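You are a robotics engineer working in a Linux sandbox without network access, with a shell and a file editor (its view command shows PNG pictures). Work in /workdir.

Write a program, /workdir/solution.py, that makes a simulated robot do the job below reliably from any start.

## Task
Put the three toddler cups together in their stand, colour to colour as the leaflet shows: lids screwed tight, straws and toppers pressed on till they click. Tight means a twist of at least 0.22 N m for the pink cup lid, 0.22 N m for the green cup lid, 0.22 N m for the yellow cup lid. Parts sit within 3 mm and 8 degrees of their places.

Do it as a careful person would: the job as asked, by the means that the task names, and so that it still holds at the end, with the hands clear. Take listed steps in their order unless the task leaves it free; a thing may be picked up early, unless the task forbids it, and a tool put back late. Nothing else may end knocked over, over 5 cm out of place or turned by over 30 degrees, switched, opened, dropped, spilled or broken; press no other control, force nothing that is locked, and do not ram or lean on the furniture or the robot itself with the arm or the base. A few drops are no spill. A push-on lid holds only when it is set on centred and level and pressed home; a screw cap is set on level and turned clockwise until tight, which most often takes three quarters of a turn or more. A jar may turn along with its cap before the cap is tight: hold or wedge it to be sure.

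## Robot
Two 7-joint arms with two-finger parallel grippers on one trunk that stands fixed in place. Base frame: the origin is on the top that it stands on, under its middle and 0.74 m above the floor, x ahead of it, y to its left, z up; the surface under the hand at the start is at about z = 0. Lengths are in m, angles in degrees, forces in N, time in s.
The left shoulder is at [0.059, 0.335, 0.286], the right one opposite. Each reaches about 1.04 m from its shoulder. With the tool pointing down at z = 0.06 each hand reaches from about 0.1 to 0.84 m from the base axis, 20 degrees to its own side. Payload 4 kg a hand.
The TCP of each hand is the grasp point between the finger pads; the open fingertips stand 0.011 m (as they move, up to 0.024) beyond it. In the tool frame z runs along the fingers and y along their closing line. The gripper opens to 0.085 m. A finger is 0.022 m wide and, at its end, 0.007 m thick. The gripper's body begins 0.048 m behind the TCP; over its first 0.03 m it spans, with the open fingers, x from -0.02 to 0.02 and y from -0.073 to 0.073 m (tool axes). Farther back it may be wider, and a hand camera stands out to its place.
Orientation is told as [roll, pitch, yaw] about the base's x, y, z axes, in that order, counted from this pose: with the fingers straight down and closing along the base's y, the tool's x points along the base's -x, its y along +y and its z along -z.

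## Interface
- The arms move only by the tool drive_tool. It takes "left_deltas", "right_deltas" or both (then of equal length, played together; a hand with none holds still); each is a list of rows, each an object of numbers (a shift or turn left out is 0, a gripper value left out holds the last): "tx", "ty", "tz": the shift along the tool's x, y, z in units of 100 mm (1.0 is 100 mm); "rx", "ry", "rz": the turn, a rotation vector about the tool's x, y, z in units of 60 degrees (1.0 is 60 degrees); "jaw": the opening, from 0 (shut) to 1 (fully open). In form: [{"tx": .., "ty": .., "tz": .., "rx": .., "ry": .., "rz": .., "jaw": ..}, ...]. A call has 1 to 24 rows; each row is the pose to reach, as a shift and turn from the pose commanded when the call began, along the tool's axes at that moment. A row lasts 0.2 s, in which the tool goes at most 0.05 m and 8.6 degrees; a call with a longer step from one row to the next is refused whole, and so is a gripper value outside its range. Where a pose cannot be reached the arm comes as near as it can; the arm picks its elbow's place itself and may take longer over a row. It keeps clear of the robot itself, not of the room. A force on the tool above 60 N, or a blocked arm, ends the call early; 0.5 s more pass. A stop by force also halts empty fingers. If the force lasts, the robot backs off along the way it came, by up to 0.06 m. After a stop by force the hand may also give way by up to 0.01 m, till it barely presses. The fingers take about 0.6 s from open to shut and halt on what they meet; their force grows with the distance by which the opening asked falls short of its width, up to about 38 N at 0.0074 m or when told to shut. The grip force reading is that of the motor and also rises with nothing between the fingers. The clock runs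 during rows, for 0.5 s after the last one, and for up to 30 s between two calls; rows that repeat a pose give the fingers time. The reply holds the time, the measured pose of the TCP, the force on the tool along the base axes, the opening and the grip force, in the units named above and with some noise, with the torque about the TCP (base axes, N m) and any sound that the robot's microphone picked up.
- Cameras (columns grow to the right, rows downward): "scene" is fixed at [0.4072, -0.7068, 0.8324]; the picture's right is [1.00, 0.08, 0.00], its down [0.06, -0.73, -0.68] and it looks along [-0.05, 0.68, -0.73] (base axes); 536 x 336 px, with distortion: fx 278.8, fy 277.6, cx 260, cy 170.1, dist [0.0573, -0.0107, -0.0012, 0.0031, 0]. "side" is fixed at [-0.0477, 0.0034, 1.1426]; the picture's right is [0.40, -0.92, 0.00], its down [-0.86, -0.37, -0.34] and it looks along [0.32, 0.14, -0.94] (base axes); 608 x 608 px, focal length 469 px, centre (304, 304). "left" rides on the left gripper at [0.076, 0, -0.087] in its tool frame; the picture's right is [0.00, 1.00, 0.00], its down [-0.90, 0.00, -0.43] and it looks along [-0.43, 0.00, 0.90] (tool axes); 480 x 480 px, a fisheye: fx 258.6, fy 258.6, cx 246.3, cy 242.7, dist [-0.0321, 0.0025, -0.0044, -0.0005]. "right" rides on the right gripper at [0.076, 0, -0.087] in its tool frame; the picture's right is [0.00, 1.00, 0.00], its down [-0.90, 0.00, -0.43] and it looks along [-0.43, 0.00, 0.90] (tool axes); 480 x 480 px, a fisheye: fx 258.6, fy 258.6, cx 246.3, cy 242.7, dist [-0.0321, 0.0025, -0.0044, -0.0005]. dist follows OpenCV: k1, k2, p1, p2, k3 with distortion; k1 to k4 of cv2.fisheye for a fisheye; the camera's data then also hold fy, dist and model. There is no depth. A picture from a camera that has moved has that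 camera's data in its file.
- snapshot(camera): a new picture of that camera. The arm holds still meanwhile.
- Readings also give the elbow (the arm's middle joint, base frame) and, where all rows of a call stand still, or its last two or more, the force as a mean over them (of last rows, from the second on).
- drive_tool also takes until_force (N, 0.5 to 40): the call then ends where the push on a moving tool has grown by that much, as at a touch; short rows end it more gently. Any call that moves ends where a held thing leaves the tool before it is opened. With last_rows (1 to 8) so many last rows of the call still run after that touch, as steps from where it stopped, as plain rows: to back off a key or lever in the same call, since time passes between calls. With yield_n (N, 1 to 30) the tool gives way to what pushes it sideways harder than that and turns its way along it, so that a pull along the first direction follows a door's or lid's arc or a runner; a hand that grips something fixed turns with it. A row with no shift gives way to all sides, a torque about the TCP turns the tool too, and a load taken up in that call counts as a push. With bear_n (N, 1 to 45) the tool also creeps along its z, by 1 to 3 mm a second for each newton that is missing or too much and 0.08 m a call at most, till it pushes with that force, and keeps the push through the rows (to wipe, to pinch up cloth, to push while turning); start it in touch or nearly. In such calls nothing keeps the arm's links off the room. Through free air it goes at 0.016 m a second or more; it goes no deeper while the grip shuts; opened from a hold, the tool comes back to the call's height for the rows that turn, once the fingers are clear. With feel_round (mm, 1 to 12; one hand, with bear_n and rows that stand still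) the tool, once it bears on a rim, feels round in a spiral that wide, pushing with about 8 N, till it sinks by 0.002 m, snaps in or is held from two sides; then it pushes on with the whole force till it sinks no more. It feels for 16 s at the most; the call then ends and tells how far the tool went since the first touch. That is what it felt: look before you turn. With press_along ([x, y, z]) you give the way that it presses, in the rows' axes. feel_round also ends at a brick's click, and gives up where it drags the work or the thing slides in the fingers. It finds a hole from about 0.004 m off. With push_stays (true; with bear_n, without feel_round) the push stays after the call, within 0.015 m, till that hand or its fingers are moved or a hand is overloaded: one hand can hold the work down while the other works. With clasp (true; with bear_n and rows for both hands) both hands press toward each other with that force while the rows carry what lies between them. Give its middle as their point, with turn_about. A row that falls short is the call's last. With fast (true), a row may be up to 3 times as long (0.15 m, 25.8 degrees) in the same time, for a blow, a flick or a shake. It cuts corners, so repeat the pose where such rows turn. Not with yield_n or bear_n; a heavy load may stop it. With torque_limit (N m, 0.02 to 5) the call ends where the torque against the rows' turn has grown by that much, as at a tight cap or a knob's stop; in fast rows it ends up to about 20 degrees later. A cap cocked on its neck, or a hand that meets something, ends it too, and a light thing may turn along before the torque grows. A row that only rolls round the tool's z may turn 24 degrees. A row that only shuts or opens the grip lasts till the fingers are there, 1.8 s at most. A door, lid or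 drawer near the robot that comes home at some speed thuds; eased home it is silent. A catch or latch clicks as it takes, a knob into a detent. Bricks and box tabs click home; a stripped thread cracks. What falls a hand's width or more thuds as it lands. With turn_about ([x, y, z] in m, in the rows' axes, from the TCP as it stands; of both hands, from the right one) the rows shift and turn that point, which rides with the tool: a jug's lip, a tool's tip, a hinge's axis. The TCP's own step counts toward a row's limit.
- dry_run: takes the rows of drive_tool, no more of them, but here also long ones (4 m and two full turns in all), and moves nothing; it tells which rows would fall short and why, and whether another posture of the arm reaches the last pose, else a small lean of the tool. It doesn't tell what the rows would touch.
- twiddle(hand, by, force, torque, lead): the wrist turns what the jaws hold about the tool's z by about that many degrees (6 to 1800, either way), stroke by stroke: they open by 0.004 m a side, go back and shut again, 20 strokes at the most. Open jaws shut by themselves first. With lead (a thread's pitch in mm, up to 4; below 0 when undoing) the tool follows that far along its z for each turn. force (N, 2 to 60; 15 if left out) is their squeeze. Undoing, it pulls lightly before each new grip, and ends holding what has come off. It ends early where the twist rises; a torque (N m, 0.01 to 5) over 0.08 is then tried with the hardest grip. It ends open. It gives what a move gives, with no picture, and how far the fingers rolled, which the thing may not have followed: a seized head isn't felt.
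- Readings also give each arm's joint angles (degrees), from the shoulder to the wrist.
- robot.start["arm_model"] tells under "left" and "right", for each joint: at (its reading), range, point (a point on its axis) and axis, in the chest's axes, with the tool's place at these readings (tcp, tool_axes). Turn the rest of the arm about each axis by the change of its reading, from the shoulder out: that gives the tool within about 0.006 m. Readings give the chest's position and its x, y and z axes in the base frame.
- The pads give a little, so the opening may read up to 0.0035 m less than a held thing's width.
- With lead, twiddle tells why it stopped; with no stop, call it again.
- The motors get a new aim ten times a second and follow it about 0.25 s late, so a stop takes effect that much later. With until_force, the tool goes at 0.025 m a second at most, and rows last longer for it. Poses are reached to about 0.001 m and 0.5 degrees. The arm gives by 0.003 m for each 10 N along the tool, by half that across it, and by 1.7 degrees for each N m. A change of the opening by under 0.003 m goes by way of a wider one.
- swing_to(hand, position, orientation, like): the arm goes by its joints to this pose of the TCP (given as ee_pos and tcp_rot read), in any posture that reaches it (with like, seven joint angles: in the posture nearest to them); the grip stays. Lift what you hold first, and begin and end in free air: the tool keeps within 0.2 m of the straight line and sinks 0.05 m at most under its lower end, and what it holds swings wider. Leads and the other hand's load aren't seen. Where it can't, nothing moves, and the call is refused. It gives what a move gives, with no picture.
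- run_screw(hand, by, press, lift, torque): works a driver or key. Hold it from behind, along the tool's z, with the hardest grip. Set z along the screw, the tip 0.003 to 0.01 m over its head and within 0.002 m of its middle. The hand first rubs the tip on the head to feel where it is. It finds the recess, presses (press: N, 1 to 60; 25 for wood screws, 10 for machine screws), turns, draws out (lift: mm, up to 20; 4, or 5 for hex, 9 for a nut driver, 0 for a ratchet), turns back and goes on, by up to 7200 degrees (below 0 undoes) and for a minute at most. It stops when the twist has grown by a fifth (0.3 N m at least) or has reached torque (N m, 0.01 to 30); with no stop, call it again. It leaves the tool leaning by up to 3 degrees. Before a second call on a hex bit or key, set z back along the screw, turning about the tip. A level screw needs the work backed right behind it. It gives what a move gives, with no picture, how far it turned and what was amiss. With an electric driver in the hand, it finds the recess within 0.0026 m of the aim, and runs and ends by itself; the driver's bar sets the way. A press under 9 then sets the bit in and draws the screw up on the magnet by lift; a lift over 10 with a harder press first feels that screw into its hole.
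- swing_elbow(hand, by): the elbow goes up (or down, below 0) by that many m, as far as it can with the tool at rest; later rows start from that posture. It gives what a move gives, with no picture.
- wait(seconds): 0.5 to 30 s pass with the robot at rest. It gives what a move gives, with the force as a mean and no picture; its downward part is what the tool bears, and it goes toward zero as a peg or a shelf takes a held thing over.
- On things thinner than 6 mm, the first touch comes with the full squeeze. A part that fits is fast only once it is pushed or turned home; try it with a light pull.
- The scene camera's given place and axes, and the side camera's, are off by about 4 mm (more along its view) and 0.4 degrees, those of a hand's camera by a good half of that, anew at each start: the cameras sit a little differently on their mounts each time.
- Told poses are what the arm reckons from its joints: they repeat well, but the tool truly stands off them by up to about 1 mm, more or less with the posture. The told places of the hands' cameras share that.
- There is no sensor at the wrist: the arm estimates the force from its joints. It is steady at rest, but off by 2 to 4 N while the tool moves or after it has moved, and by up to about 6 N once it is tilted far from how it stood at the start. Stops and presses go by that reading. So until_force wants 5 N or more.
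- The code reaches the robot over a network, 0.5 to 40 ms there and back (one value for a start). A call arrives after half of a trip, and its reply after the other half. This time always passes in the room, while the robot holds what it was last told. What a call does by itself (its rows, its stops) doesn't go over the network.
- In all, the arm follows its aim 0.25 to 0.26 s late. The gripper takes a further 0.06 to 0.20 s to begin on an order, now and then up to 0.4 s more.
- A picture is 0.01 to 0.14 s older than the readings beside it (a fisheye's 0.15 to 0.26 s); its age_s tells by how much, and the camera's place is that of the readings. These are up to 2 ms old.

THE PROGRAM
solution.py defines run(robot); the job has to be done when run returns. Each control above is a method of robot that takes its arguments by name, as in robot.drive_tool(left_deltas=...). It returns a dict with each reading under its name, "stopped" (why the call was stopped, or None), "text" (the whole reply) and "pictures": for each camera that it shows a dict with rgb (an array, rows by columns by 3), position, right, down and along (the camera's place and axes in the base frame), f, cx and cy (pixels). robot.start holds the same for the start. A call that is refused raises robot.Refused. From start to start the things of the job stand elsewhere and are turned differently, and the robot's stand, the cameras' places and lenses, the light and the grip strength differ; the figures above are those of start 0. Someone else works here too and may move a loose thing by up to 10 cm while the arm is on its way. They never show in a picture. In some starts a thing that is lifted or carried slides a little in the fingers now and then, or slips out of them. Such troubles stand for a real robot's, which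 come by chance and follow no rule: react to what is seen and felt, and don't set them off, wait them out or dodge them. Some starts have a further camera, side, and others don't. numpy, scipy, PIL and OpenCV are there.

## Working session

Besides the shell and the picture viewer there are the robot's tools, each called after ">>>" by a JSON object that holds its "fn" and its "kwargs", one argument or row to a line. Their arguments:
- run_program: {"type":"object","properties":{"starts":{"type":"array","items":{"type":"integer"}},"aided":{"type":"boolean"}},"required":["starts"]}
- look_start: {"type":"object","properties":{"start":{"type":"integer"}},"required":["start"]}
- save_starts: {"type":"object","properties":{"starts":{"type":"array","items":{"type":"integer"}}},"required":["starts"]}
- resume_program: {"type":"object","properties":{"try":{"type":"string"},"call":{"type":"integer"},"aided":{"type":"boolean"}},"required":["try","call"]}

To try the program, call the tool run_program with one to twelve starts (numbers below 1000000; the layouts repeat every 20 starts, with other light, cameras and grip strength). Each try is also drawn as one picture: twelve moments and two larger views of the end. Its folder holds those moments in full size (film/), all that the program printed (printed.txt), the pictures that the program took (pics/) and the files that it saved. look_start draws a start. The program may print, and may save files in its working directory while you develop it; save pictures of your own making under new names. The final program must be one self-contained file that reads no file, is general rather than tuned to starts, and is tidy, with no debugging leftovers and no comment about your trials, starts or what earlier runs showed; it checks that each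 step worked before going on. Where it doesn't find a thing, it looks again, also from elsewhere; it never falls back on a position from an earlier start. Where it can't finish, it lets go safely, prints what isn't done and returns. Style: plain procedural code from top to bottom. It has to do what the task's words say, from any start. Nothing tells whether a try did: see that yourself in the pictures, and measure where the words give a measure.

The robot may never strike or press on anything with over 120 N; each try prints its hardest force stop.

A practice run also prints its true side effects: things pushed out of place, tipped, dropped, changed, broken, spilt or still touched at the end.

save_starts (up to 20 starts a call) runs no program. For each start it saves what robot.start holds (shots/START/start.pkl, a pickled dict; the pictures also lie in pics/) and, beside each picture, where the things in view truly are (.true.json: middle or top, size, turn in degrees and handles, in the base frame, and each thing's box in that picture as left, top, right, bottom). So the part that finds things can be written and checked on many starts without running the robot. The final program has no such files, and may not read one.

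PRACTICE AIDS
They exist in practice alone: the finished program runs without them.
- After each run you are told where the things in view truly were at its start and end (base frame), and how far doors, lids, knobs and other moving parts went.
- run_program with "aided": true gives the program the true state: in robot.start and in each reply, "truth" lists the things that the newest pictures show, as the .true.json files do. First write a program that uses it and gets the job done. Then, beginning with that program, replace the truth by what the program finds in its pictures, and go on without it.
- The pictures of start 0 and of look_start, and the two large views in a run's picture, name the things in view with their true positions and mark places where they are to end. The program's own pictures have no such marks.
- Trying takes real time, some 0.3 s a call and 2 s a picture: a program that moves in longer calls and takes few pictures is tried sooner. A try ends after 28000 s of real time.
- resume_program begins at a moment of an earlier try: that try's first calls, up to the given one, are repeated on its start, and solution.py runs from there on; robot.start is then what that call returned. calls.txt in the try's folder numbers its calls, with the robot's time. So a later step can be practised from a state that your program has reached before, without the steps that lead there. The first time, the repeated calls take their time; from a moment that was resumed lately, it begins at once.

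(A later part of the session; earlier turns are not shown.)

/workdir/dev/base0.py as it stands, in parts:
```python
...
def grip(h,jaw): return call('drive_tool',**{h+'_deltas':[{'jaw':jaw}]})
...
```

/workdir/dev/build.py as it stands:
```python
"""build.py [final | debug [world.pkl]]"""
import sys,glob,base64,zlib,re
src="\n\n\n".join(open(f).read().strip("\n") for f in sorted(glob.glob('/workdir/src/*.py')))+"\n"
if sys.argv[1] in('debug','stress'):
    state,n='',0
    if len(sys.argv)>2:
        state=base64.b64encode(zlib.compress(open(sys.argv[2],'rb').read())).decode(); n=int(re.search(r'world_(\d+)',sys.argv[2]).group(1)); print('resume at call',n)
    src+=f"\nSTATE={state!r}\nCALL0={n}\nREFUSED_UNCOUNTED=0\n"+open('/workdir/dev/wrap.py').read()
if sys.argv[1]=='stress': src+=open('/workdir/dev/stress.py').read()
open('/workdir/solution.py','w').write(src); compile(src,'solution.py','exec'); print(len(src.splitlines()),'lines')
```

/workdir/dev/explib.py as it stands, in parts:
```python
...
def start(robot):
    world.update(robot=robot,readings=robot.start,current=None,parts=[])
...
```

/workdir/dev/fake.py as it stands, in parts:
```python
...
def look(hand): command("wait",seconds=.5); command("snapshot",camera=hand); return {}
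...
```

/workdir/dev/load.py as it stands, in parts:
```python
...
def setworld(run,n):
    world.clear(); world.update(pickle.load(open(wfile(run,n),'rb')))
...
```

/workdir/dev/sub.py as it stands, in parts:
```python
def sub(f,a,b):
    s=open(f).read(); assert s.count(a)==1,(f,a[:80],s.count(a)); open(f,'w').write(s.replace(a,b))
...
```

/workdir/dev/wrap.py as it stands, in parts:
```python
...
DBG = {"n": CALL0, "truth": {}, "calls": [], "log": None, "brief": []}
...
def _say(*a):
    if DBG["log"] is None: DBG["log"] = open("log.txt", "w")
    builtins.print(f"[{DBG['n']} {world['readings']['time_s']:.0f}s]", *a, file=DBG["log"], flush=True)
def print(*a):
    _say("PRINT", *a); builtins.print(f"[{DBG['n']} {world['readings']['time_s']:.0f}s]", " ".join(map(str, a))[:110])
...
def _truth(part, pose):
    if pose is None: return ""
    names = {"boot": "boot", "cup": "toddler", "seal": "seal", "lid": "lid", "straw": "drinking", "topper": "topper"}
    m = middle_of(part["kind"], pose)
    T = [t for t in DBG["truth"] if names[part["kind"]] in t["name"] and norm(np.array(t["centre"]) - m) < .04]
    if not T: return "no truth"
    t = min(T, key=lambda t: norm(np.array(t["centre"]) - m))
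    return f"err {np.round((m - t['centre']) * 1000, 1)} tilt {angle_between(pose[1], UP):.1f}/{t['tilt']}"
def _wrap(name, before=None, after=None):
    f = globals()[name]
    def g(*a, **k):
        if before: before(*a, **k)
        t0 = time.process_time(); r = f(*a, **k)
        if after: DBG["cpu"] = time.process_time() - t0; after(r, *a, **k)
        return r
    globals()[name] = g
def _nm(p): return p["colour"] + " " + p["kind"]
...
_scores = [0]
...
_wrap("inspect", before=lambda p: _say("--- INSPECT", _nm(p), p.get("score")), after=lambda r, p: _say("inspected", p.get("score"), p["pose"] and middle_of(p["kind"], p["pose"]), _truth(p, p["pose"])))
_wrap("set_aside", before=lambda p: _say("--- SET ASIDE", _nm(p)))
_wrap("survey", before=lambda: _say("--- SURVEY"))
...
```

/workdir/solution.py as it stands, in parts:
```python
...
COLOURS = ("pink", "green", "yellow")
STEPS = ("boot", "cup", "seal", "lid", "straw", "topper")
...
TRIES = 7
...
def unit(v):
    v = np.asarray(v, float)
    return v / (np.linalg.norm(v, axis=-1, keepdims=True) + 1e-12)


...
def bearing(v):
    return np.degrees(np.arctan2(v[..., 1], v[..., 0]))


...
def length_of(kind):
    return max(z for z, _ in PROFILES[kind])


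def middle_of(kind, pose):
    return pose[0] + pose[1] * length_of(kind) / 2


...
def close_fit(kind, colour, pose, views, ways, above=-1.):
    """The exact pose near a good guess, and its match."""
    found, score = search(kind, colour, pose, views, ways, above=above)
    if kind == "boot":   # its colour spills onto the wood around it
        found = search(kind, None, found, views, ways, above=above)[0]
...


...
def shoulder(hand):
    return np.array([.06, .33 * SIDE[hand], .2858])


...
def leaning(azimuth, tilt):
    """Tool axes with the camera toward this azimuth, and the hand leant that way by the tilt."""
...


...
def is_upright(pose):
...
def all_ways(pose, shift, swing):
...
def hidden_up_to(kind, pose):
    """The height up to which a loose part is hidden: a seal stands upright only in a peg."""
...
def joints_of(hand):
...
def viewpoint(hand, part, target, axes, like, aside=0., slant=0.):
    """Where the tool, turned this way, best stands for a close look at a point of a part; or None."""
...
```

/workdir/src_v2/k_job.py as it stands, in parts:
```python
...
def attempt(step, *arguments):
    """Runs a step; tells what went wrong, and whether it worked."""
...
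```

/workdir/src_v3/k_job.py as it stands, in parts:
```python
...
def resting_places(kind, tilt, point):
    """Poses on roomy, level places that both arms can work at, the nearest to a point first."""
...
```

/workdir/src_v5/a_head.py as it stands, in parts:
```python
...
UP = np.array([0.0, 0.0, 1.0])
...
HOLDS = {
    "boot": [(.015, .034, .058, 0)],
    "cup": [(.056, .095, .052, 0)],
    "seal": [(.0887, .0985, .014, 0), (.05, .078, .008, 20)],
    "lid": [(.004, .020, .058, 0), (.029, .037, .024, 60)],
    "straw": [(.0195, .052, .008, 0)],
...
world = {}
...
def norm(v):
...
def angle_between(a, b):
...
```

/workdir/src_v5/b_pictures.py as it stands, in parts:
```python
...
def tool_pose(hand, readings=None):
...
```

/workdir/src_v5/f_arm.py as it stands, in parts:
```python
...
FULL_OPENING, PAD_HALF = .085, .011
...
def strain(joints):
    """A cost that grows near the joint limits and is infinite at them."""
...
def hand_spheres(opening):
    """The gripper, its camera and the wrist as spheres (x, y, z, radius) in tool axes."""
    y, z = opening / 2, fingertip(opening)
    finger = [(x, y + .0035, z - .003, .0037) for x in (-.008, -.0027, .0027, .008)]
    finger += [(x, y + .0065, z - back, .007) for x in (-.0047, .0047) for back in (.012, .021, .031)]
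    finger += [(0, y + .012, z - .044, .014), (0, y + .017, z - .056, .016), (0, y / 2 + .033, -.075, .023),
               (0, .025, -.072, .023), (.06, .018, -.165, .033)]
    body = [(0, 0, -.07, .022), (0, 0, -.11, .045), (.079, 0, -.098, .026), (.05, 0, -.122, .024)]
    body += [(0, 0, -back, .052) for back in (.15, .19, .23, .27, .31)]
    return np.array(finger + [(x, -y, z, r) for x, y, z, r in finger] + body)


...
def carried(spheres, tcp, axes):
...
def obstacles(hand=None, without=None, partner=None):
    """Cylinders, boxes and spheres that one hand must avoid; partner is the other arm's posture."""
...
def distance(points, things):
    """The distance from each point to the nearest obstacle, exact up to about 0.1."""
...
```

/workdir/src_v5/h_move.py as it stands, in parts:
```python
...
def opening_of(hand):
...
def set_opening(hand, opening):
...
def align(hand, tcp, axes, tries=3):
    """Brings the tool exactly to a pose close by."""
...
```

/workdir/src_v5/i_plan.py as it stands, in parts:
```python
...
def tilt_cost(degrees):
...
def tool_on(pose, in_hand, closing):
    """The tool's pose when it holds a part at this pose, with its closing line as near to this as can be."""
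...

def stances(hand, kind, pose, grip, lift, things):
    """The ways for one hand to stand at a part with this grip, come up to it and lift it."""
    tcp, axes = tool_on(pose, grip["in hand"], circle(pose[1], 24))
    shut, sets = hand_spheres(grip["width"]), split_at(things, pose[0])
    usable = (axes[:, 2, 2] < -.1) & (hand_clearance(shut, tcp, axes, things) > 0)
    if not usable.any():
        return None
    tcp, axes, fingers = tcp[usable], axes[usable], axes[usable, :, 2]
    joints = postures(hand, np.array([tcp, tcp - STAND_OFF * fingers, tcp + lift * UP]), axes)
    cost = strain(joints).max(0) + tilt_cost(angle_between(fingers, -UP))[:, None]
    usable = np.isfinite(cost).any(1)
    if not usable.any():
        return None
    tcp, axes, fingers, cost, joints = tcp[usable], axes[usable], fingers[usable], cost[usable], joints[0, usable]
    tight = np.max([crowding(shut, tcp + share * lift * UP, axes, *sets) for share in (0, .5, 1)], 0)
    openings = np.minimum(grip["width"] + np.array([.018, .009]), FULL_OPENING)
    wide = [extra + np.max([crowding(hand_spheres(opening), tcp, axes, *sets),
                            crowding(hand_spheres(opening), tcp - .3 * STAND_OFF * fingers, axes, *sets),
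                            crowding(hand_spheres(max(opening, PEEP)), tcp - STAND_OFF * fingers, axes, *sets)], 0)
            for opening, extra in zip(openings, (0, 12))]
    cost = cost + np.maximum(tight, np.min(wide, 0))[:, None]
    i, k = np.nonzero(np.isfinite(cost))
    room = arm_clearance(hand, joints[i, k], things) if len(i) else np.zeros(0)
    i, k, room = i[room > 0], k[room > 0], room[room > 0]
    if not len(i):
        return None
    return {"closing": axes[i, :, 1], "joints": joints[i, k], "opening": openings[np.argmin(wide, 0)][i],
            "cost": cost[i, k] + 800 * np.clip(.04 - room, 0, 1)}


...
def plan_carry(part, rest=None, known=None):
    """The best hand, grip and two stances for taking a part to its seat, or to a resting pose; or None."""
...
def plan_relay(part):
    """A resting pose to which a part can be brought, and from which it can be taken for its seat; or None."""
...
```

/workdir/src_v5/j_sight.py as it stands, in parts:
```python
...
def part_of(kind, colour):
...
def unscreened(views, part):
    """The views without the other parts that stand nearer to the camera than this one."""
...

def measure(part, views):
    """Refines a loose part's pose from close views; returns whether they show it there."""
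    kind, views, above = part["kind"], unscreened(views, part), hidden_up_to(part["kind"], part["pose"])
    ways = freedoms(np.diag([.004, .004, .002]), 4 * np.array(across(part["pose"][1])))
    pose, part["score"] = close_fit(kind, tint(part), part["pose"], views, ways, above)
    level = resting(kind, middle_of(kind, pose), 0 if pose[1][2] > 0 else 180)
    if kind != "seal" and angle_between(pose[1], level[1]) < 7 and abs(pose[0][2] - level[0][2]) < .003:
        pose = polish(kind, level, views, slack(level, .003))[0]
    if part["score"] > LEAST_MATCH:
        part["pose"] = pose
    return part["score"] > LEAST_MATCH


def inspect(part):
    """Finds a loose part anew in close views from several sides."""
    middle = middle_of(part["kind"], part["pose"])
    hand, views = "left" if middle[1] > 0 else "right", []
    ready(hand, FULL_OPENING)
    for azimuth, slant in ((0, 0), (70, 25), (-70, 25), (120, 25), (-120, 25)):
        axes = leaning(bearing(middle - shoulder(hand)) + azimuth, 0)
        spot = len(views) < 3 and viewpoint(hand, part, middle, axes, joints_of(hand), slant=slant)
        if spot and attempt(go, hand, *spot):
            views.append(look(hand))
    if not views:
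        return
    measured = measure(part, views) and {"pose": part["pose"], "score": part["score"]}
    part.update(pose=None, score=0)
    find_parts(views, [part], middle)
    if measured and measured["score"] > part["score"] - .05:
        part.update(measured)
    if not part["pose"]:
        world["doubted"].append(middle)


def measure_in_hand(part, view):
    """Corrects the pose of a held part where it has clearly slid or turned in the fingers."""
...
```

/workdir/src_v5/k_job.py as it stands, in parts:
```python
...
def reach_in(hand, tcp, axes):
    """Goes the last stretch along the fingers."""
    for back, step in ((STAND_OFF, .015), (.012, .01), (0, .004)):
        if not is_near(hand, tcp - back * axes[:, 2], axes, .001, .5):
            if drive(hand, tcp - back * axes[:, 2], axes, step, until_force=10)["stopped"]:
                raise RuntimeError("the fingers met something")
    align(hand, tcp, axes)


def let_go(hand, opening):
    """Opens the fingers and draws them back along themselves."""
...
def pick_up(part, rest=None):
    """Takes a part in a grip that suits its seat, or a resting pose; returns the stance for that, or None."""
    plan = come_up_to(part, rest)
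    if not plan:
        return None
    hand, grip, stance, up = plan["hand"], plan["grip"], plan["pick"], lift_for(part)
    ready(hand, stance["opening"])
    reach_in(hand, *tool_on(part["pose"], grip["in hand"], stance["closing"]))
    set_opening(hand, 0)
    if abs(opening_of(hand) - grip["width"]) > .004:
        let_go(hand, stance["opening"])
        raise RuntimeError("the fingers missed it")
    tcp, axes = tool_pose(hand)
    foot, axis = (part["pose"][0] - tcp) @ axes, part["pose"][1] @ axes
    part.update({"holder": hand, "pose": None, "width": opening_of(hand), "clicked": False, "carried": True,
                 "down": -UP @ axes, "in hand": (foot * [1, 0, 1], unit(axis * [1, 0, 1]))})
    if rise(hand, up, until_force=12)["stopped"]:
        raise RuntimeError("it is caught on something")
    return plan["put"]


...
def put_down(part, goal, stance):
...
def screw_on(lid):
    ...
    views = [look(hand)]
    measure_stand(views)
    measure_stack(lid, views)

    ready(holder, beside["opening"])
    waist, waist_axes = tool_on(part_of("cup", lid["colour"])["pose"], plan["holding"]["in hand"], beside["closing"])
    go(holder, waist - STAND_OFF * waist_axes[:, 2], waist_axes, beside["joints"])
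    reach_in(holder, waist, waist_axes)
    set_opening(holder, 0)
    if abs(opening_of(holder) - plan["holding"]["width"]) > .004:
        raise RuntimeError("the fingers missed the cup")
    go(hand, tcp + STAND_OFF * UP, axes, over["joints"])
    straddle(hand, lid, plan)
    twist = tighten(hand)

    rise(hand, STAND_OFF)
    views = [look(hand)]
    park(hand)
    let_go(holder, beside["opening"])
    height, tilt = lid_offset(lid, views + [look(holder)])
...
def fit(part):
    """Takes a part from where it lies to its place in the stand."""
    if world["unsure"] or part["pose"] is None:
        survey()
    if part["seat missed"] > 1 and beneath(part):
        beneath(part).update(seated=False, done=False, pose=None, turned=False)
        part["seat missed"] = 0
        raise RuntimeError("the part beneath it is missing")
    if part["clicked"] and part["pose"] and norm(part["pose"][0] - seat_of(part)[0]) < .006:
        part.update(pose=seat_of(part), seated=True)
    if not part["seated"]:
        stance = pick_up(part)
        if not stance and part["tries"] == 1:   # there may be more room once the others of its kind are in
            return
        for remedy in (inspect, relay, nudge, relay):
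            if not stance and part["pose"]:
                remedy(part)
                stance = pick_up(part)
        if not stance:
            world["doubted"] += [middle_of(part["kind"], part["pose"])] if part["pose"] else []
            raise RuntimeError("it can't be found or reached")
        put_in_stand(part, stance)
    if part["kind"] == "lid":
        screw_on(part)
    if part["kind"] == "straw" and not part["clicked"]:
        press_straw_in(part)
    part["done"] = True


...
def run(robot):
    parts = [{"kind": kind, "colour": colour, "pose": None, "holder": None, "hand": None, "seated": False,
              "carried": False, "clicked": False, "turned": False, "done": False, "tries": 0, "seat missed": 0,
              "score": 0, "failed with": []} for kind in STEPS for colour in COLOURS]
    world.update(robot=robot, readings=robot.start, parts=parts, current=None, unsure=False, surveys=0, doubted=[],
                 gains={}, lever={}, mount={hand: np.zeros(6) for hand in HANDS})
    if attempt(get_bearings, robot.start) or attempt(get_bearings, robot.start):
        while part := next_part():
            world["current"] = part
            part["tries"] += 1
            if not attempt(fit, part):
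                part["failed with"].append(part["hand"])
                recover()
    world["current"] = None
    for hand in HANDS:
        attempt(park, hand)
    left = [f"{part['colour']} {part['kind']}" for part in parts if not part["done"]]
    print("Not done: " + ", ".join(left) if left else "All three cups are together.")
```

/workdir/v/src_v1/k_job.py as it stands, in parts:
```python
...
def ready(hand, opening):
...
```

```bash
cd /workdir; export OMP_NUM_THREADS=1 OPENBLAS_NUM_THREADS=1
python3 - <<'E'
exec(open('dev/sub.py').read())
sub('src/f_arm.py','''    finger += [(0, y + .012, z - .044, .014),''','''    finger += [(x, y + .026, z - .049, .008) for x in (-.008, .008)]
    finger += [(0, y + .012, z - .044, .014),''')
sub('src/i_plan.py','''def stances(hand, kind, pose, grip, lift, things):''','''def misgivings(tcp, axes):
    """A cost for poses like one at which the fingers have met something or missed; infinite after two times."""
    times = sum((norm(tcp - place) < .015) & (np.abs((axes * turned).sum(-2))[:, 1:].min(1) > .95)
                for place, turned in world["mishaps"])
    return np.where(times < 2, 150. * times, np.inf)


def stances(hand, kind, pose, grip, lift, things):''')
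sub('src/i_plan.py','''    cost = strain(joints).max(0) + tilt_cost(angle_between(fingers, -UP))[:, None]
''','''    cost = strain(joints).max(0) + (tilt_cost(angle_between(fingers, -UP)) + misgivings(tcp, axes))[:, None]
''')
sub('src/k_job.py','''                raise RuntimeError("the fingers met something")
    align(hand, tcp, axes)
''','''                world["mishaps"].append((tcp, axes))
                raise RuntimeError("the fingers met something")
    align(hand, tcp, axes)


def take_hold(hand, width):
    """Shuts the fingers, and checks that they hold something this wide."""
    set_opening(hand, 0)
    if abs(opening_of(hand) - width) > .004:
        world["mishaps"].append(tool_pose(hand))
        let_go(hand, min(max(width, opening_of(hand)) + .009, FULL_OPENING))
        raise RuntimeError("the fingers missed it")
''')
sub('src/k_job.py','''    set_opening(hand, 0)
    if abs(opening_of(hand) - grip["width"]) > .004:
        let_go(hand, stance["opening"])
        raise RuntimeError("the fingers missed it")
    tcp, axes''','''    take_hold(hand, grip["width"])
    tcp, axes''')
sub('src/k_job.py','''        set_opening(hand, 0)
        if abs(opening_of(hand) - HOLDS["lid"][0][2]) > .004:
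            raise RuntimeError("the fingers missed the lid")
''','''        take_hold(hand, HOLDS["lid"][0][2])
''')
sub('src/k_job.py','''    set_opening(holder, 0)
    if abs(opening_of(holder) - plan["holding"]["width"]) > .004:
        raise RuntimeError("the fingers missed the cup")
''','''    take_hold(holder, plan["holding"]["width"])
''')
sub('src/k_job.py','''doubted=[],
                 gains={},''','''doubted=[],
                 mishaps=[], gains={},''')
E
cat > dev/b7.py <<'E'
exec(open('dev/load.py').read())
run='runs/028_start400'; setworld(run,360); world['mishaps']=[]; C=pickle.load(open(run+'/calls.pkl','rb'))
for n,name,a,r in C:
    if n in (368,369,424,481,535,589,643,697):
        h='right'; world['readings']=r
        tcp,ax=tool_pose(h); th=obstacles(h,part_of('seal','yellow')); sp=hand_spheres(r[h+'_width']); d=distance(carried(sp,tcp,ax),th)-sp[:,3]
        print(n,f'clear {d.min():.4f} sphere {sp[d.argmin()]}')
setworld(run,372); world['mishaps']=[]; p=part_of('seal','yellow'); p['failed with']=[]
for k in range(6):
    pl=plan_carry(p)
    if not pl: print('none; relay',plan_relay(p)); break
    t,a=tool_on(p['pose'],pl['grip']['in hand'],pl['pick']['closing']); print(pl['hand'],round(pl['cost']),pl['grip']['lean'],pl['grip']['width'],t,a[:,2],a[:,1]); world['mishaps'].append((t,a))
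E
python3 dev/b7.py
```

```text
368 clear 0.0008 sphere [-0.008   0.0418 -0.0254  0.008 ]
369 clear -0.0010 sphere [-0.008   0.0418 -0.0254  0.008 ]
424 clear -0.0008 sphere [-0.008   0.042  -0.0254  0.008 ]
481 clear -0.0007 sphere [-0.008   0.042  -0.0254  0.008 ]
535 clear -0.0008 sphere [-0.008   0.042  -0.0254  0.008 ]
589 clear -0.0007 sphere [-0.008   0.042  -0.0254  0.008 ]
643 clear -0.0009 sphere [-0.008   0.042  -0.0254  0.008 ]
697 clear -0.0010 sphere [-0.008   0.042  -0.0254  0.008 ]
right 149 30 0.014 [ 0.1554 -0.3658  0.0314] [ 0.0951  0.8755 -0.4738] [ 0.5628 -0.4399 -0.6998]
right 181 60 0.014 [ 0.1645 -0.3642  0.0378] [-0.3282  0.6581 -0.6776] [ 0.5628 -0.4399 -0.6998]
right 230 75 0.014 [ 0.1712 -0.3628  0.0355] [-0.6322  0.5788 -0.515 ] [ 0.3719 -0.3564 -0.8571]
right 235 15 0.014 [ 0.1535 -0.3643  0.0322] [ 0.4002  0.8314 -0.3856] [ 0.8192 -0.5131 -0.2562]
right 299 30 0.014 [ 0.1554 -0.3658  0.0314] [ 0.0951  0.8755 -0.4738] [ 0.5628 -0.4399 -0.6998]
right 331 60 0.014 [ 0.1645 -0.3642  0.0378] [-0.3282  0.6581 -0.6776] [ 0.5628 -0.4399 -0.6998]
```

```bash
cd /workdir; export OMP_NUM_THREADS=1 OPENBLAS_NUM_THREADS=1
python3 - <<'E'
exec(open('dev/sub.py').read())
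sub('src/j_sight.py','''def measure(part, views):
    """Refines a loose part's pose from close views; returns whether they show it there."""
    kind, views, above = part["kind"], unscreened(views, part), hidden_up_to(part["kind"], part["pose"])
''','''def may_be_upended(part):
    return part["kind"] in ("boot", "cup", "lid") and (part["carried"] or not is_upright(part["pose"]))


def settle_ends(part, views):
    """Turns a part's pose end for end if slanting views show it better that way round."""
    kind, (foot, axis) = part["kind"], part["pose"]
    views = [view for view in views if abs(unit(view["eye"] - middle_of(kind, part["pose"])) @ axis) < .8]
    fits = [close_fit(kind, part["colour"], pose, views, all_ways(pose, .003, 3))
            for pose in (part["pose"], (foot + length_of(kind) * axis, -axis))]
    if fits[1][1] > fits[0][1] + .02:
        part["pose"] = fits[1][0]


def measure(part, views):
    """Refines a loose part's pose from close views; returns whether they show it there."""
    kind, views, above = part["kind"], unscreened(views, part), hidden_up_to(part["kind"], part["pose"])
    if may_be_upended(part):
        settle_ends(part, views)
''')
sub('src/j_sight.py','''    for azimuth, slant in ((0, 0), (70, 25), (-70, 25), (120, 25), (-120, 25)):
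        axes = leaning(bearing(middle - shoulder(hand)) + azimuth, 0)
''','''    for azimuth in (0, 70, -70, 120, -120):
        axes = leaning(bearing(middle - shoulder(hand)) + azimuth, 0)
        slant = (50 if may_be_upended(part) else 25) * bool(azimuth)
''')
sub('src/j_sight.py','''    if not part["pose"]:
        world["doubted"].append(middle)
''','''    if not part["pose"]:
        world["doubted"].append(middle)
    elif may_be_upended(part):
        settle_ends(part, unscreened(views, part))
''')
sub('src/k_job.py','''    if not part["seated"]:
        stance = pick_up(part)
''','''    if not part["seated"]:
        if part["pose"] and may_be_upended(part):
            inspect(part)
        stance = pick_up(part)
''')
sub('dev/wrap.py','''_wrap("set_aside",''','''_wrap("settle_ends", before=lambda p, v: DBG.update(ax=p["pose"][1]), after=lambda r, p, v: _say("ends", np.round(_scores[-2:], 2), "FLIPPED" if DBG["ax"] @ p["pose"][1] < 0 else "", _truth(p, p["pose"])))
_wrap("set_aside",''')
s=open('dev/build.py').read().replace("in('debug','stress')","in('debug','stress','upend')").replace("open('/workdir/solution.py','w')","if sys.argv[1]=='upend': src+=open('/workdir/dev/upend.py').read()\nopen('/workdir/solution.py','w')"); open('dev/build.py','w').write(s)
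E
cat > dev/upend.py <<'E'


# ======================================================= UPEND (practice only: I lay parts down wrong on purpose)
SR = {}
def _lay(part, tilt):
    rests = resting_places(part["kind"], [tilt], np.array([.3, part["pose"][0][1] * .8, 0]), 4); known = {}
    for k in SR["rng"].permutation(len(rests)):
        if plan_carry(part, rests[k], known):
            stance = pick_up(part, rests[k])
            if stance:
                put_down(part, rests[k], stance); _say("!!! LAID", _nm(part), tilt, part["pose"]); return True
    return False
def _data(part):
    middle = middle_of(part["kind"], part["pose"]); hand = "left" if middle[1] > 0 else "right"; ready(hand, FULL_OPENING)
    for azimuth, slant in ((0, 15), (60, 40), (-60, 50), (120, 60), (-120, 45)):
        spot = viewpoint(hand, part, middle, leaning(bearing(middle - shoulder(hand)) + azimuth, 0), joints_of(hand), slant=slant)
        if spot and attempt(go, hand, *spot):
            look(hand); _say("DATA", _nm(part), list(map(float, np.r_[part["pose"][0], part["pose"][1]])))
_logged_fit = fit
def fit(part):
    if part["kind"] in SR["todo"] and part["pose"]:
        tilt = SR["todo"].pop(part["kind"])
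        ok = _lay(part, tilt)
        if not ok and tilt == 180 and _lay(part, 90):
            _data(part); _lay(part, 180)
        _data(part)
        raise RuntimeError("laid down wrong (forced)")
    _logged_fit(part)
_next_part = next_part
def next_part():
    for p in world["parts"]:
        if p["colour"] != SR["colour"] or STEPS.index(p["kind"]) > SR["last"]: p["tries"] = TRIES
    return _next_part()
_logged_run = run
def run(robot):
    seed = int(abs(robot.start["left_ee_pos"][0] * 1e4 + robot.start["right_ee_pos"][1] * 1e4) + robot.start["pictures"]["left"]["rgb"].sum() % 1000)
    r = SR["rng"] = np.random.default_rng(seed); k = r.integers(2)
    SR.update(colour=COLOURS[r.integers(3)], todo={"boot": (90, 180)[k], "cup": (180, 90)[k]}, last=1)
    if SR["colour"] != "yellow" and r.random() < .6: SR["todo"]["lid"] = (90, 180)[r.integers(2)]; SR["last"] = 3
    builtins.print("upend", SR["colour"], SR["todo"])
    _logged_run(robot)
_screw_on = screw_on
def screw_on(lid): pass
E
sed -n 60,100p dev/fake.py | cut -c1-220; python3 dev/build.py upend
```

```text
def refresh(v,p): return []
def measure(p,v): p["pose"]=world["fake"].true[p["kind"],p["colour"]]; p["score"]=1; return 1
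def measure_in_hand(p,v): return 1
def measure_stand(v): return True
def measure_stack(p,v): return True
def measure_seat(p,v): return True
def lid_offset(l,v): return (.101 if l["turned"] else .107),0
def blanked(v,p): return v
def find_parts(v,missing,near=None):
    for p in missing: p["pose"]=world["fake"].true[p["kind"],p["colour"]]
def take_stock(v):
    for p in loose_parts(): p["pose"]=world["fake"].true[p["kind"],p["colour"]]
def get_bearings(start):
    W=world["fake"].W
    world.update({k:W[k] for k in ("stand","corner","trays","leaflet")})
    for p,q in zip(world["parts"],W["parts"]): p["pose"]=q["pose"]
'''
for s in map(int,sys.argv[1:]):
    os.makedirs(f'/workdir/v/fake{s}',exist_ok=True); os.chdir(f'/workdir/v/fake{s}')
    for f in glob.glob('*'): os.remove(f)
    G={}; exec(compile(src+PATCH+"\nSTATE=''\nCALL0=0\nREFUSED_UNCOUNTED=0\n"+open('/workdir/dev/wrap.py').read(),'sol','exec'),G)
    W=pickle.load(open(f'/workdir/v/world{s}.pkl','rb'))
    G['world'].update(W)
    for p in W['parts']:
        if p['pose'][1][2]<-.9 or (s==6 and p['kind']=='straw'): p['pose']=G['resting'](p['kind'],G['middle_of'](p['kind'],p['pose']),0)
    G['world'].clear(); R=G['Fake'](W); G['world']['fake']=R; t0=time.time()
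    print('--- layout',s,flush=True); G['_dump']=lambda tag: pickle.dump({k:v for k,v in G['world'].items() if k not in('robot','fake')},open(f"world_{G['DBG']['n']:04d}_{tag}.pkl",'wb'))
    G['run'](R); print(f'    sim {R.t:.0f}s swing {R.sw:.0f}s calls {G["DBG"]["n"]} cpu {time.time()-t0:.0f}s',flush=True)
2478 lines
```

>>> {"fn": "run_program", "kwargs": {
  "starts": [420,423,426,429,432,435],
  "aided": true
}}

```text
start 420: the program ran to its end; ended at 2450 s after 1156 calls; force stops 0; side effects: none; picture: runs/029_start420/film.png
truly, at the start (base frame, m): bamboo cup stand middle [0.351, 0.143, 0.013], turned -77.0 degrees; pink cup boot middle [0.248, 0.377, 0.021], turned 39.0 degrees; pink toddler cup middle [0.14, 0.262, 0.048], turned -18.0 degrees; straw seal middle [0.358, -0.394, 0.017], turned 155.0 degrees; green cup boot middle [0.25, 0.545, 0.021], turned -5.0 degrees; green toddler cup middle [0.338, 0.544, 0.052], turned -34.0 degrees; straw seal middle [0.185, -0.311, 0.018], turned -32.0 degrees; yellow cup boot middle [0.146, 0.505, 0.017], turned 26.0 degrees; yellow toddler cup middle [0.458, 0.453, 0.052], turned -109.0 degrees; straw seal middle [0.577, -0.328, 0.015], turned 180.0 degrees; pink cup lid middle [0.329, -0.257, 0.023], turned 43.0 degrees; pink drinking straw middle [0.583, -0.241, 0.026], turned 148.0 degrees; rabbit topper middle [0.464, 0.585, 0.032], turned 68.0 degrees; green cup lid middle [0.373, -0.101, 0.019], turned 76.0 degrees; green drinking straw middle [0.293, -0.348, 0.03], turned 134.0 degrees; frog topper middle [0.402, 0.571, 0.026], turned -178.0 degrees
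truly, at the end (base frame, m): bamboo cup stand middle [0.352, 0.144, 0.013], turned -77.0 degrees; pink cup boot middle [0.248, 0.377, 0.021], turned 39.0 degrees; pink toddler cup middle [0.14, 0.262, 0.048], turned -18.0 degrees; straw seal middle [0.358, -0.394, 0.017], turned 155.0 degrees; green cup boot middle [0.358, 0.146, 0.032], turned -128.0 degrees; green toddler cup middle [0.221, 0.099, 0.048], turned -101.0 degrees; straw seal middle [0.185, -0.311, 0.018], turned -32.0 degrees; yellow cup boot middle [0.146, 0.505, 0.017], turned 26.0 degrees; yellow toddler cup middle [0.458, 0.453, 0.052], turned -109.0 degrees; straw seal middle [0.577, -0.328, 0.015], turned 180.0 degrees; pink cup lid middle [0.329, -0.257, 0.023], turned 43.0 degrees; pink drinking straw middle [0.583, -0.241, 0.026], turned 148.0 degrees; green cup lid middle [0.373, -0.101, 0.019], turned 76.0 degrees; green drinking straw middle [0.293, -0.348, 0.03], turned 134.0 degrees; frog topper middle [0.402, 0.571, 0.026], turned -178.0 degrees; yellow cup lid middle [0.215, -0.032, 0.019], turned -135.0 degrees
upend green {'boot': 90, 'cup': 180, 'lid': 180}
[101 226s] green boot: laid down wrong (forced)
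[293 607s] green cup: laid down wrong (forced)
[458 951s] green cup: it won't go in
[596 1250s] green cup: it won't go in
[735 1549s] green cup: it won't go in
[873 1845s] green cup: it won't go in
[1012 2140s] green cup: it won't go in
[1147 2434s] green cup: it won't go in
[1156 2450s] Not done: pink boot, yellow boot, pink cup, green cup, yellow cup, pink seal, green seal, yellow seal, pink li

start 423: the program ran to its end; ended at 667 s after 347 calls; force stops 0; side effects: none; picture: runs/029_start423/film.png
truly, at the start (base frame, m): bamboo cup stand middle [0.242, -0.082, 0.013], turned -111.0 degrees; pink cup boot middle [0.308, 0.315, 0.021], turned -90.0 degrees; pink toddler cup middle [0.32, 0.138, 0.048], turned -27.0 degrees; straw seal middle [0.492, -0.365, 0.017], turned -87.0 degrees; green cup boot middle [0.308, 0.227, 0.021], turned -90.0 degrees; green toddler cup middle [0.385, 0.339, 0.052], turned 78.0 degrees; straw seal middle [0.435, -0.47, 0.019], turned -140.0 degrees; yellow cup boot middle [0.308, 0.403, 0.021], turned -90.0 degrees; yellow toddler cup middle [0.542, 0.262, 0.048], turned -149.0 degrees; straw seal middle [0.245, -0.407, 0.019], turned 29.0 degrees; pink cup lid middle [0.273, -0.506, 0.023], turned 159.0 degrees; pink drinking straw middle [0.118, -0.418, 0.026], turned 35.0 degrees; rabbit topper middle [0.057, 0.167, 0.028], turned 121.0 degrees; green cup lid middle [0.347, -0.32, 0.023], turned -42.0 degrees; green drinking straw middle [0.169, -0.293, 0.03], turned 26.0 degrees; frog topper middle [0.202, 0.285, 0.026], turned -134.0 degrees
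truly, at the end (base frame, m): bamboo cup stand middle [0.242, -0.082, 0.013], turned -111.0 degrees; pink cup boot middle [0.308, 0.315, 0.021], turned -90.0 degrees; pink toddler cup middle [0.32, 0.138, 0.048], turned -27.0 degrees; straw seal middle [0.492, -0.365, 0.017], turned -87.0 degrees; green cup boot middle [0.247, -0.085, 0.032], turned -176.0 degrees; green toddler cup middle [0.248, -0.085, 0.066], turned -113.0 degrees; straw seal middle [0.435, -0.47, 0.019], turned -140.0 degrees; yellow cup boot middle [0.308, 0.403, 0.021], turned -90.0 degrees; yellow toddler cup middle [0.542, 0.262, 0.048], turned -149.0 degrees; straw seal middle [0.245, -0.407, 0.019], turned 29.0 degrees; pink cup lid middle [0.273, -0.506, 0.023], turned 159.0 degrees; pink drinking straw middle [0.118, -0.418, 0.026], turned 35.0 degrees; rabbit topper middle [0.057, 0.167, 0.028], turned 121.0 degrees; green cup lid middle [0.347, -0.32, 0.023], turned -42.0 degrees; green drinking straw middle [0.169, -0.293, 0.03], turned 26.0 degrees; frog topper middle [0.202, 0.285, 0.026], turned -134.0 degrees
upend green {'boot': 180, 'cup': 90}
[118 284s] green boot: laid down wrong (forced)
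[256 522s] green cup: laid down wrong (forced)
[347 667s] Not done: pink boot, yellow boot, pink cup, yellow cup, pink seal, green seal, yellow seal, pink lid, green li

start 426: the program ran to its end; ended at 2464 s after 1192 calls; force stops 0; side effects: none; picture: runs/029_start426/film.png
truly, at the start (base frame, m): bamboo cup stand middle [0.338, 0.099, 0.013], turned -88.0 degrees; pink cup boot middle [0.342, 0.457, 0.021], turned -89.0 degrees; pink toddler cup middle [0.39, 0.303, 0.048], turned 117.0 degrees; straw seal middle [0.462, -0.202, 0.019], turned 76.0 degrees; green cup boot middle [0.228, 0.458, 0.021], turned -29.0 degrees; green toddler cup middle [0.588, 0.483, 0.048], turned 63.0 degrees; straw seal middle [0.149, -0.14, 0.015], turned 38.0 degrees; yellow cup boot middle [0.358, 0.553, 0.021], turned -90.0 degrees; yellow toddler cup middle [0.436, 0.403, 0.052], turned 79.0 degrees; straw seal middle [0.28, -0.132, 0.017], turned -179.0 degrees; pink cup lid middle [0.263, -0.361, 0.023], turned -174.0 degrees; pink drinking straw middle [0.557, -0.179, 0.026], turned -151.0 degrees; rabbit topper middle [0.342, 0.376, 0.032], turned -139.0 degrees; green cup lid middle [0.525, -0.429, 0.019], turned -178.0 degrees; green drinking straw middle [0.09, -0.244, 0.026], turned 179.0 degrees; frog topper middle [0.289, 0.293, 0.022], turned -43.0 degrees
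truly, at the end (base frame, m): bamboo cup stand middle [0.34, 0.1, 0.013], turned -88.0 degrees; pink cup boot middle [0.342, 0.457, 0.021], turned -89.0 degrees; pink toddler cup middle [0.39, 0.303, 0.048], turned 117.0 degrees; straw seal middle [0.46, -0.208, 0.019], turned 76.0 degrees; green cup boot middle [0.345, 0.1, 0.032], turned -167.0 degrees; green toddler cup middle [0.199, 0.0, 0.048], turned -147.0 degrees; straw seal middle [0.149, -0.14, 0.015], turned 38.0 degrees; yellow cup boot middle [0.358, 0.553, 0.021], turned -90.0 degrees; yellow toddler cup middle [0.436, 0.403, 0.052], turned 79.0 degrees; straw seal middle [0.274, -0.133, 0.017], turned -179.0 degrees; pink cup lid middle [0.263, -0.361, 0.023], turned -174.0 degrees; pink drinking straw middle [0.557, -0.179, 0.026], turned -151.0 degrees; rabbit topper middle [0.342, 0.376, 0.032], turned -139.0 degrees; green cup lid middle [0.525, -0.429, 0.019], turned -178.0 degrees; green drinking straw middle [0.09, -0.244, 0.026], turned 179.0 degrees; frog topper middle [0.289, 0.293, 0.022], turned -43.0 degrees
upend green {'boot': 90, 'cup': 180, 'lid': 90}
[104 225s] green boot: laid down wrong (forced)
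[295 575s] green cup: laid down wrong (forced)
[468 931s] green cup: it won't go in
[604 1206s] green cup: it won't go in
[754 1536s] green cup: it won't go in
[891 1820s] green cup: it won't go in
[1032 2123s] green cup: it won't go in
[1182 2446s] green cup: it won't go in
[1192 2464s] Not done: pink boot, yellow boot, pink cup, green cup, yellow cup, pink seal, green seal, yellow seal, pink li

start 429: the program ran to its end; ended at 1286 s after 711 calls; force stops 0; side effects: none; picture: runs/029_start429/film.png
truly, at the start (base frame, m): bamboo cup stand middle [0.308, 0.145, 0.013], turned -91.0 degrees; pink cup boot middle [0.304, 0.551, 0.021], turned 65.0 degrees; pink toddler cup middle [0.429, 0.422, 0.052], turned 86.0 degrees; straw seal middle [0.222, -0.268, 0.019], turned 96.0 degrees; green cup boot middle [0.21, 0.614, 0.021], turned -147.0 degrees; green toddler cup middle [0.518, 0.425, 0.048], turned 18.0 degrees; straw seal middle [0.449, -0.263, 0.017], turned 70.0 degrees; yellow cup boot middle [0.309, 0.436, 0.021], turned -74.0 degrees; yellow toddler cup middle [0.428, 0.599, 0.052], turned -90.0 degrees; straw seal middle [0.521, -0.166, 0.015], turned 133.0 degrees; pink cup lid middle [0.34, -0.253, 0.023], turned -81.0 degrees; pink drinking straw middle [0.245, -0.044, 0.026], turned -46.0 degrees; rabbit topper middle [0.101, 0.582, 0.028], turned 74.0 degrees; green cup lid middle [0.293, -0.142, 0.023], turned -91.0 degrees; green drinking straw middle [0.363, -0.053, 0.026], turned -96.0 degrees; frog topper middle [0.401, 0.543, 0.026], turned -163.0 degrees
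truly, at the end (base frame, m): bamboo cup stand middle [0.307, 0.146, 0.013], turned -91.0 degrees; pink cup boot middle [0.313, 0.246, 0.032], turned 65.0 degrees; pink toddler cup middle [0.313, 0.246, 0.066], turned -169.0 degrees; straw seal middle [0.222, -0.274, 0.019], turned 96.0 degrees; green cup boot middle [0.208, 0.618, 0.021], turned -148.0 degrees; green toddler cup middle [0.518, 0.425, 0.048], turned 18.0 degrees; straw seal middle [0.449, -0.265, 0.017], turned 70.0 degrees; yellow cup boot middle [0.305, 0.443, 0.021], turned -72.0 degrees; yellow toddler cup middle [0.426, 0.602, 0.052], turned -90.0 degrees; straw seal middle [0.312, 0.246, 0.079], turned -103.0 degrees; pink cup lid middle [0.313, 0.246, 0.126], turned 23.0 degrees; pink drinking straw middle [0.245, -0.044, 0.026], turned -46.0 degrees; rabbit topper middle [0.101, 0.582, 0.028], turned 74.0 degrees; green cup lid middle [0.293, -0.142, 0.023], turned -91.0 degrees; green drinking straw middle [0.363, -0.053, 0.026], turned -96.0 degrees; frog topper middle [0.399, 0.546, 0.026], turned -163.0 degrees
upend pink {'boot': 90, 'cup': 180, 'lid': 180}
[101 231s] pink boot: laid down wrong (forced)
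[282 556s] pink cup: laid down wrong (forced)
[588 1075s] pink lid: laid down wrong (forced)
[711 1286s] Not done: green boot, yellow boot, green cup, yellow cup, green seal, yellow seal, green lid, yellow lid, pink

start 432: the program ran to its end; ended at 1535 s after 841 calls; force stops 0; side effects: none; picture: runs/029_start432/film.png
truly, at the start (base frame, m): bamboo cup stand middle [0.273, -0.05, 0.013], turned -90.0 degrees; pink cup boot middle [0.215, 0.417, 0.021], turned 24.0 degrees; pink toddler cup middle [0.358, 0.148, 0.048], turned 7.0 degrees; straw seal middle [0.276, -0.254, 0.017], turned -131.0 degrees; green cup boot middle [0.308, 0.227, 0.021], turned -90.0 degrees; green toddler cup middle [0.264, 0.316, 0.052], turned 175.0 degrees; straw seal middle [0.452, -0.489, 0.021], turned -130.0 degrees; yellow cup boot middle [0.191, 0.22, 0.021], turned -81.0 degrees; yellow toddler cup middle [0.301, 0.419, 0.052], turned -152.0 degrees; straw seal middle [0.133, -0.552, 0.015], turned 4.0 degrees; pink cup lid middle [0.27, -0.46, 0.023], turned 145.0 degrees; pink drinking straw middle [0.34, -0.257, 0.026], turned 122.0 degrees; rabbit topper middle [0.144, 0.133, 0.028], turned -174.0 degrees; green cup lid middle [0.371, -0.336, 0.023], turned -101.0 degrees; green drinking straw middle [0.154, -0.457, 0.03], turned -98.0 degrees; frog topper middle [0.152, 0.069, 0.022], turned 92.0 degrees
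truly, at the end (base frame, m): bamboo cup stand middle [0.274, -0.049, 0.013], turned -90.0 degrees; pink cup boot middle [0.215, 0.417, 0.021], turned 24.0 degrees; pink toddler cup middle [0.358, 0.148, 0.048], turned 7.0 degrees; straw seal middle [0.279, -0.047, 0.079], turned 90.0 degrees; green cup boot middle [0.279, -0.049, 0.032], turned -119.0 degrees; green toddler cup middle [0.28, -0.048, 0.066], turned -176.0 degrees; straw seal middle [0.463, -0.495, 0.018], turned -125.0 degrees; yellow cup boot middle [0.191, 0.22, 0.021], turned -81.0 degrees; yellow toddler cup middle [0.301, 0.419, 0.052], turned -152.0 degrees; straw seal middle [0.133, -0.552, 0.015], turned 4.0 degrees; pink cup lid middle [0.27, -0.46, 0.023], turned 145.0 degrees; pink drinking straw middle [0.34, -0.257, 0.026], turned 122.0 degrees; rabbit topper middle [0.144, 0.133, 0.028], turned -174.0 degrees; green cup lid middle [0.28, -0.048, 0.126], turned -172.0 degrees; green drinking straw middle [0.154, -0.457, 0.03], turned -98.0 degrees; frog topper middle [0.152, 0.069, 0.022], turned 92.0 degrees
upend green {'boot': 90, 'cup': 180, 'lid': 180}
[105 235s] green boot: laid down wrong (forced)
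[174 357s] green boot: stopped in row 5 (left hand): the held thing left the tool; the commanded pose is now the measured
[390 737s] green cup: laid down wrong (forced)
[533 985s] green seal: stopped in row 5 (right hand): the held thing left the tool; the commanded pose is now the measure
[721 1322s] green lid: laid down wrong (forced)
[841 1536s] Not done: pink boot, yellow boot, pink cup, yellow cup, pink seal, yellow seal, pink lid, yellow lid, pink str

start 435: the program ran to its end; ended at 792 s after 426 calls; force stops 0; side effects: none; picture: runs/029_start435/film.png
truly, at the start (base frame, m): bamboo cup stand middle [0.286, -0.05, 0.013], turned -93.0 degrees; pink cup boot middle [0.526, 0.351, 0.017], turned -1.0 degrees; pink toddler cup middle [0.422, 0.218, 0.052], turned -179.0 degrees; straw seal middle [0.18, -0.157, 0.015], turned 177.0 degrees; green cup boot middle [0.147, 0.034, 0.017], turned -152.0 degrees; green toddler cup middle [0.285, 0.31, 0.052], turned 118.0 degrees; straw seal middle [0.381, -0.385, 0.019], turned -6.0 degrees; yellow cup boot middle [0.328, 0.418, 0.021], turned -161.0 degrees; yellow toddler cup middle [0.302, 0.151, 0.048], turned -100.0 degrees; straw seal middle [0.209, -0.584, 0.015], turned -56.0 degrees; pink cup lid middle [0.307, -0.409, 0.023], turned -173.0 degrees; pink drinking straw middle [0.496, -0.588, 0.026], turned 61.0 degrees; rabbit topper middle [0.224, 0.206, 0.032], turned -154.0 degrees; green cup lid middle [0.368, -0.509, 0.023], turned 168.0 degrees; green drinking straw middle [0.239, -0.471, 0.03], turned 171.0 degrees; frog topper middle [0.166, 0.402, 0.026], turned -117.0 degrees
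truly, at the end (base frame, m): bamboo cup stand middle [0.286, -0.05, 0.013], turned -93.0 degrees; pink cup boot middle [0.296, 0.049, 0.032], turned 44.0 degrees; pink toddler cup middle [0.296, 0.048, 0.066], turned 83.0 degrees; straw seal middle [0.18, -0.157, 0.015], turned 177.0 degrees; green cup boot middle [0.147, 0.034, 0.017], turned -152.0 degrees; green toddler cup middle [0.285, 0.31, 0.052], turned 118.0 degrees; straw seal middle [0.381, -0.385, 0.019], turned -6.0 degrees; yellow cup boot middle [0.328, 0.418, 0.021], turned -161.0 degrees; yellow toddler cup middle [0.302, 0.151, 0.048], turned -100.0 degrees; straw seal middle [0.209, -0.584, 0.015], turned -56.0 degrees; pink cup lid middle [0.307, -0.409, 0.023], turned -173.0 degrees; pink drinking straw middle [0.496, -0.588, 0.026], turned 61.0 degrees; rabbit topper middle [0.224, 0.206, 0.032], turned -154.0 degrees; green cup lid middle [0.368, -0.509, 0.023], turned 168.0 degrees; green drinking straw middle [0.239, -0.471, 0.03], turned 171.0 degrees; frog topper middle [0.166, 0.402, 0.026], turned -117.0 degrees
upend pink {'boot': 90, 'cup': 180}
[112 240s] pink boot: laid down wrong (forced)
[297 574s] pink cup: laid down wrong (forced)
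[426 792s] Not done: green boot, yellow boot, green cup, yellow cup, pink seal, green seal, yellow seal, pink lid, green
```

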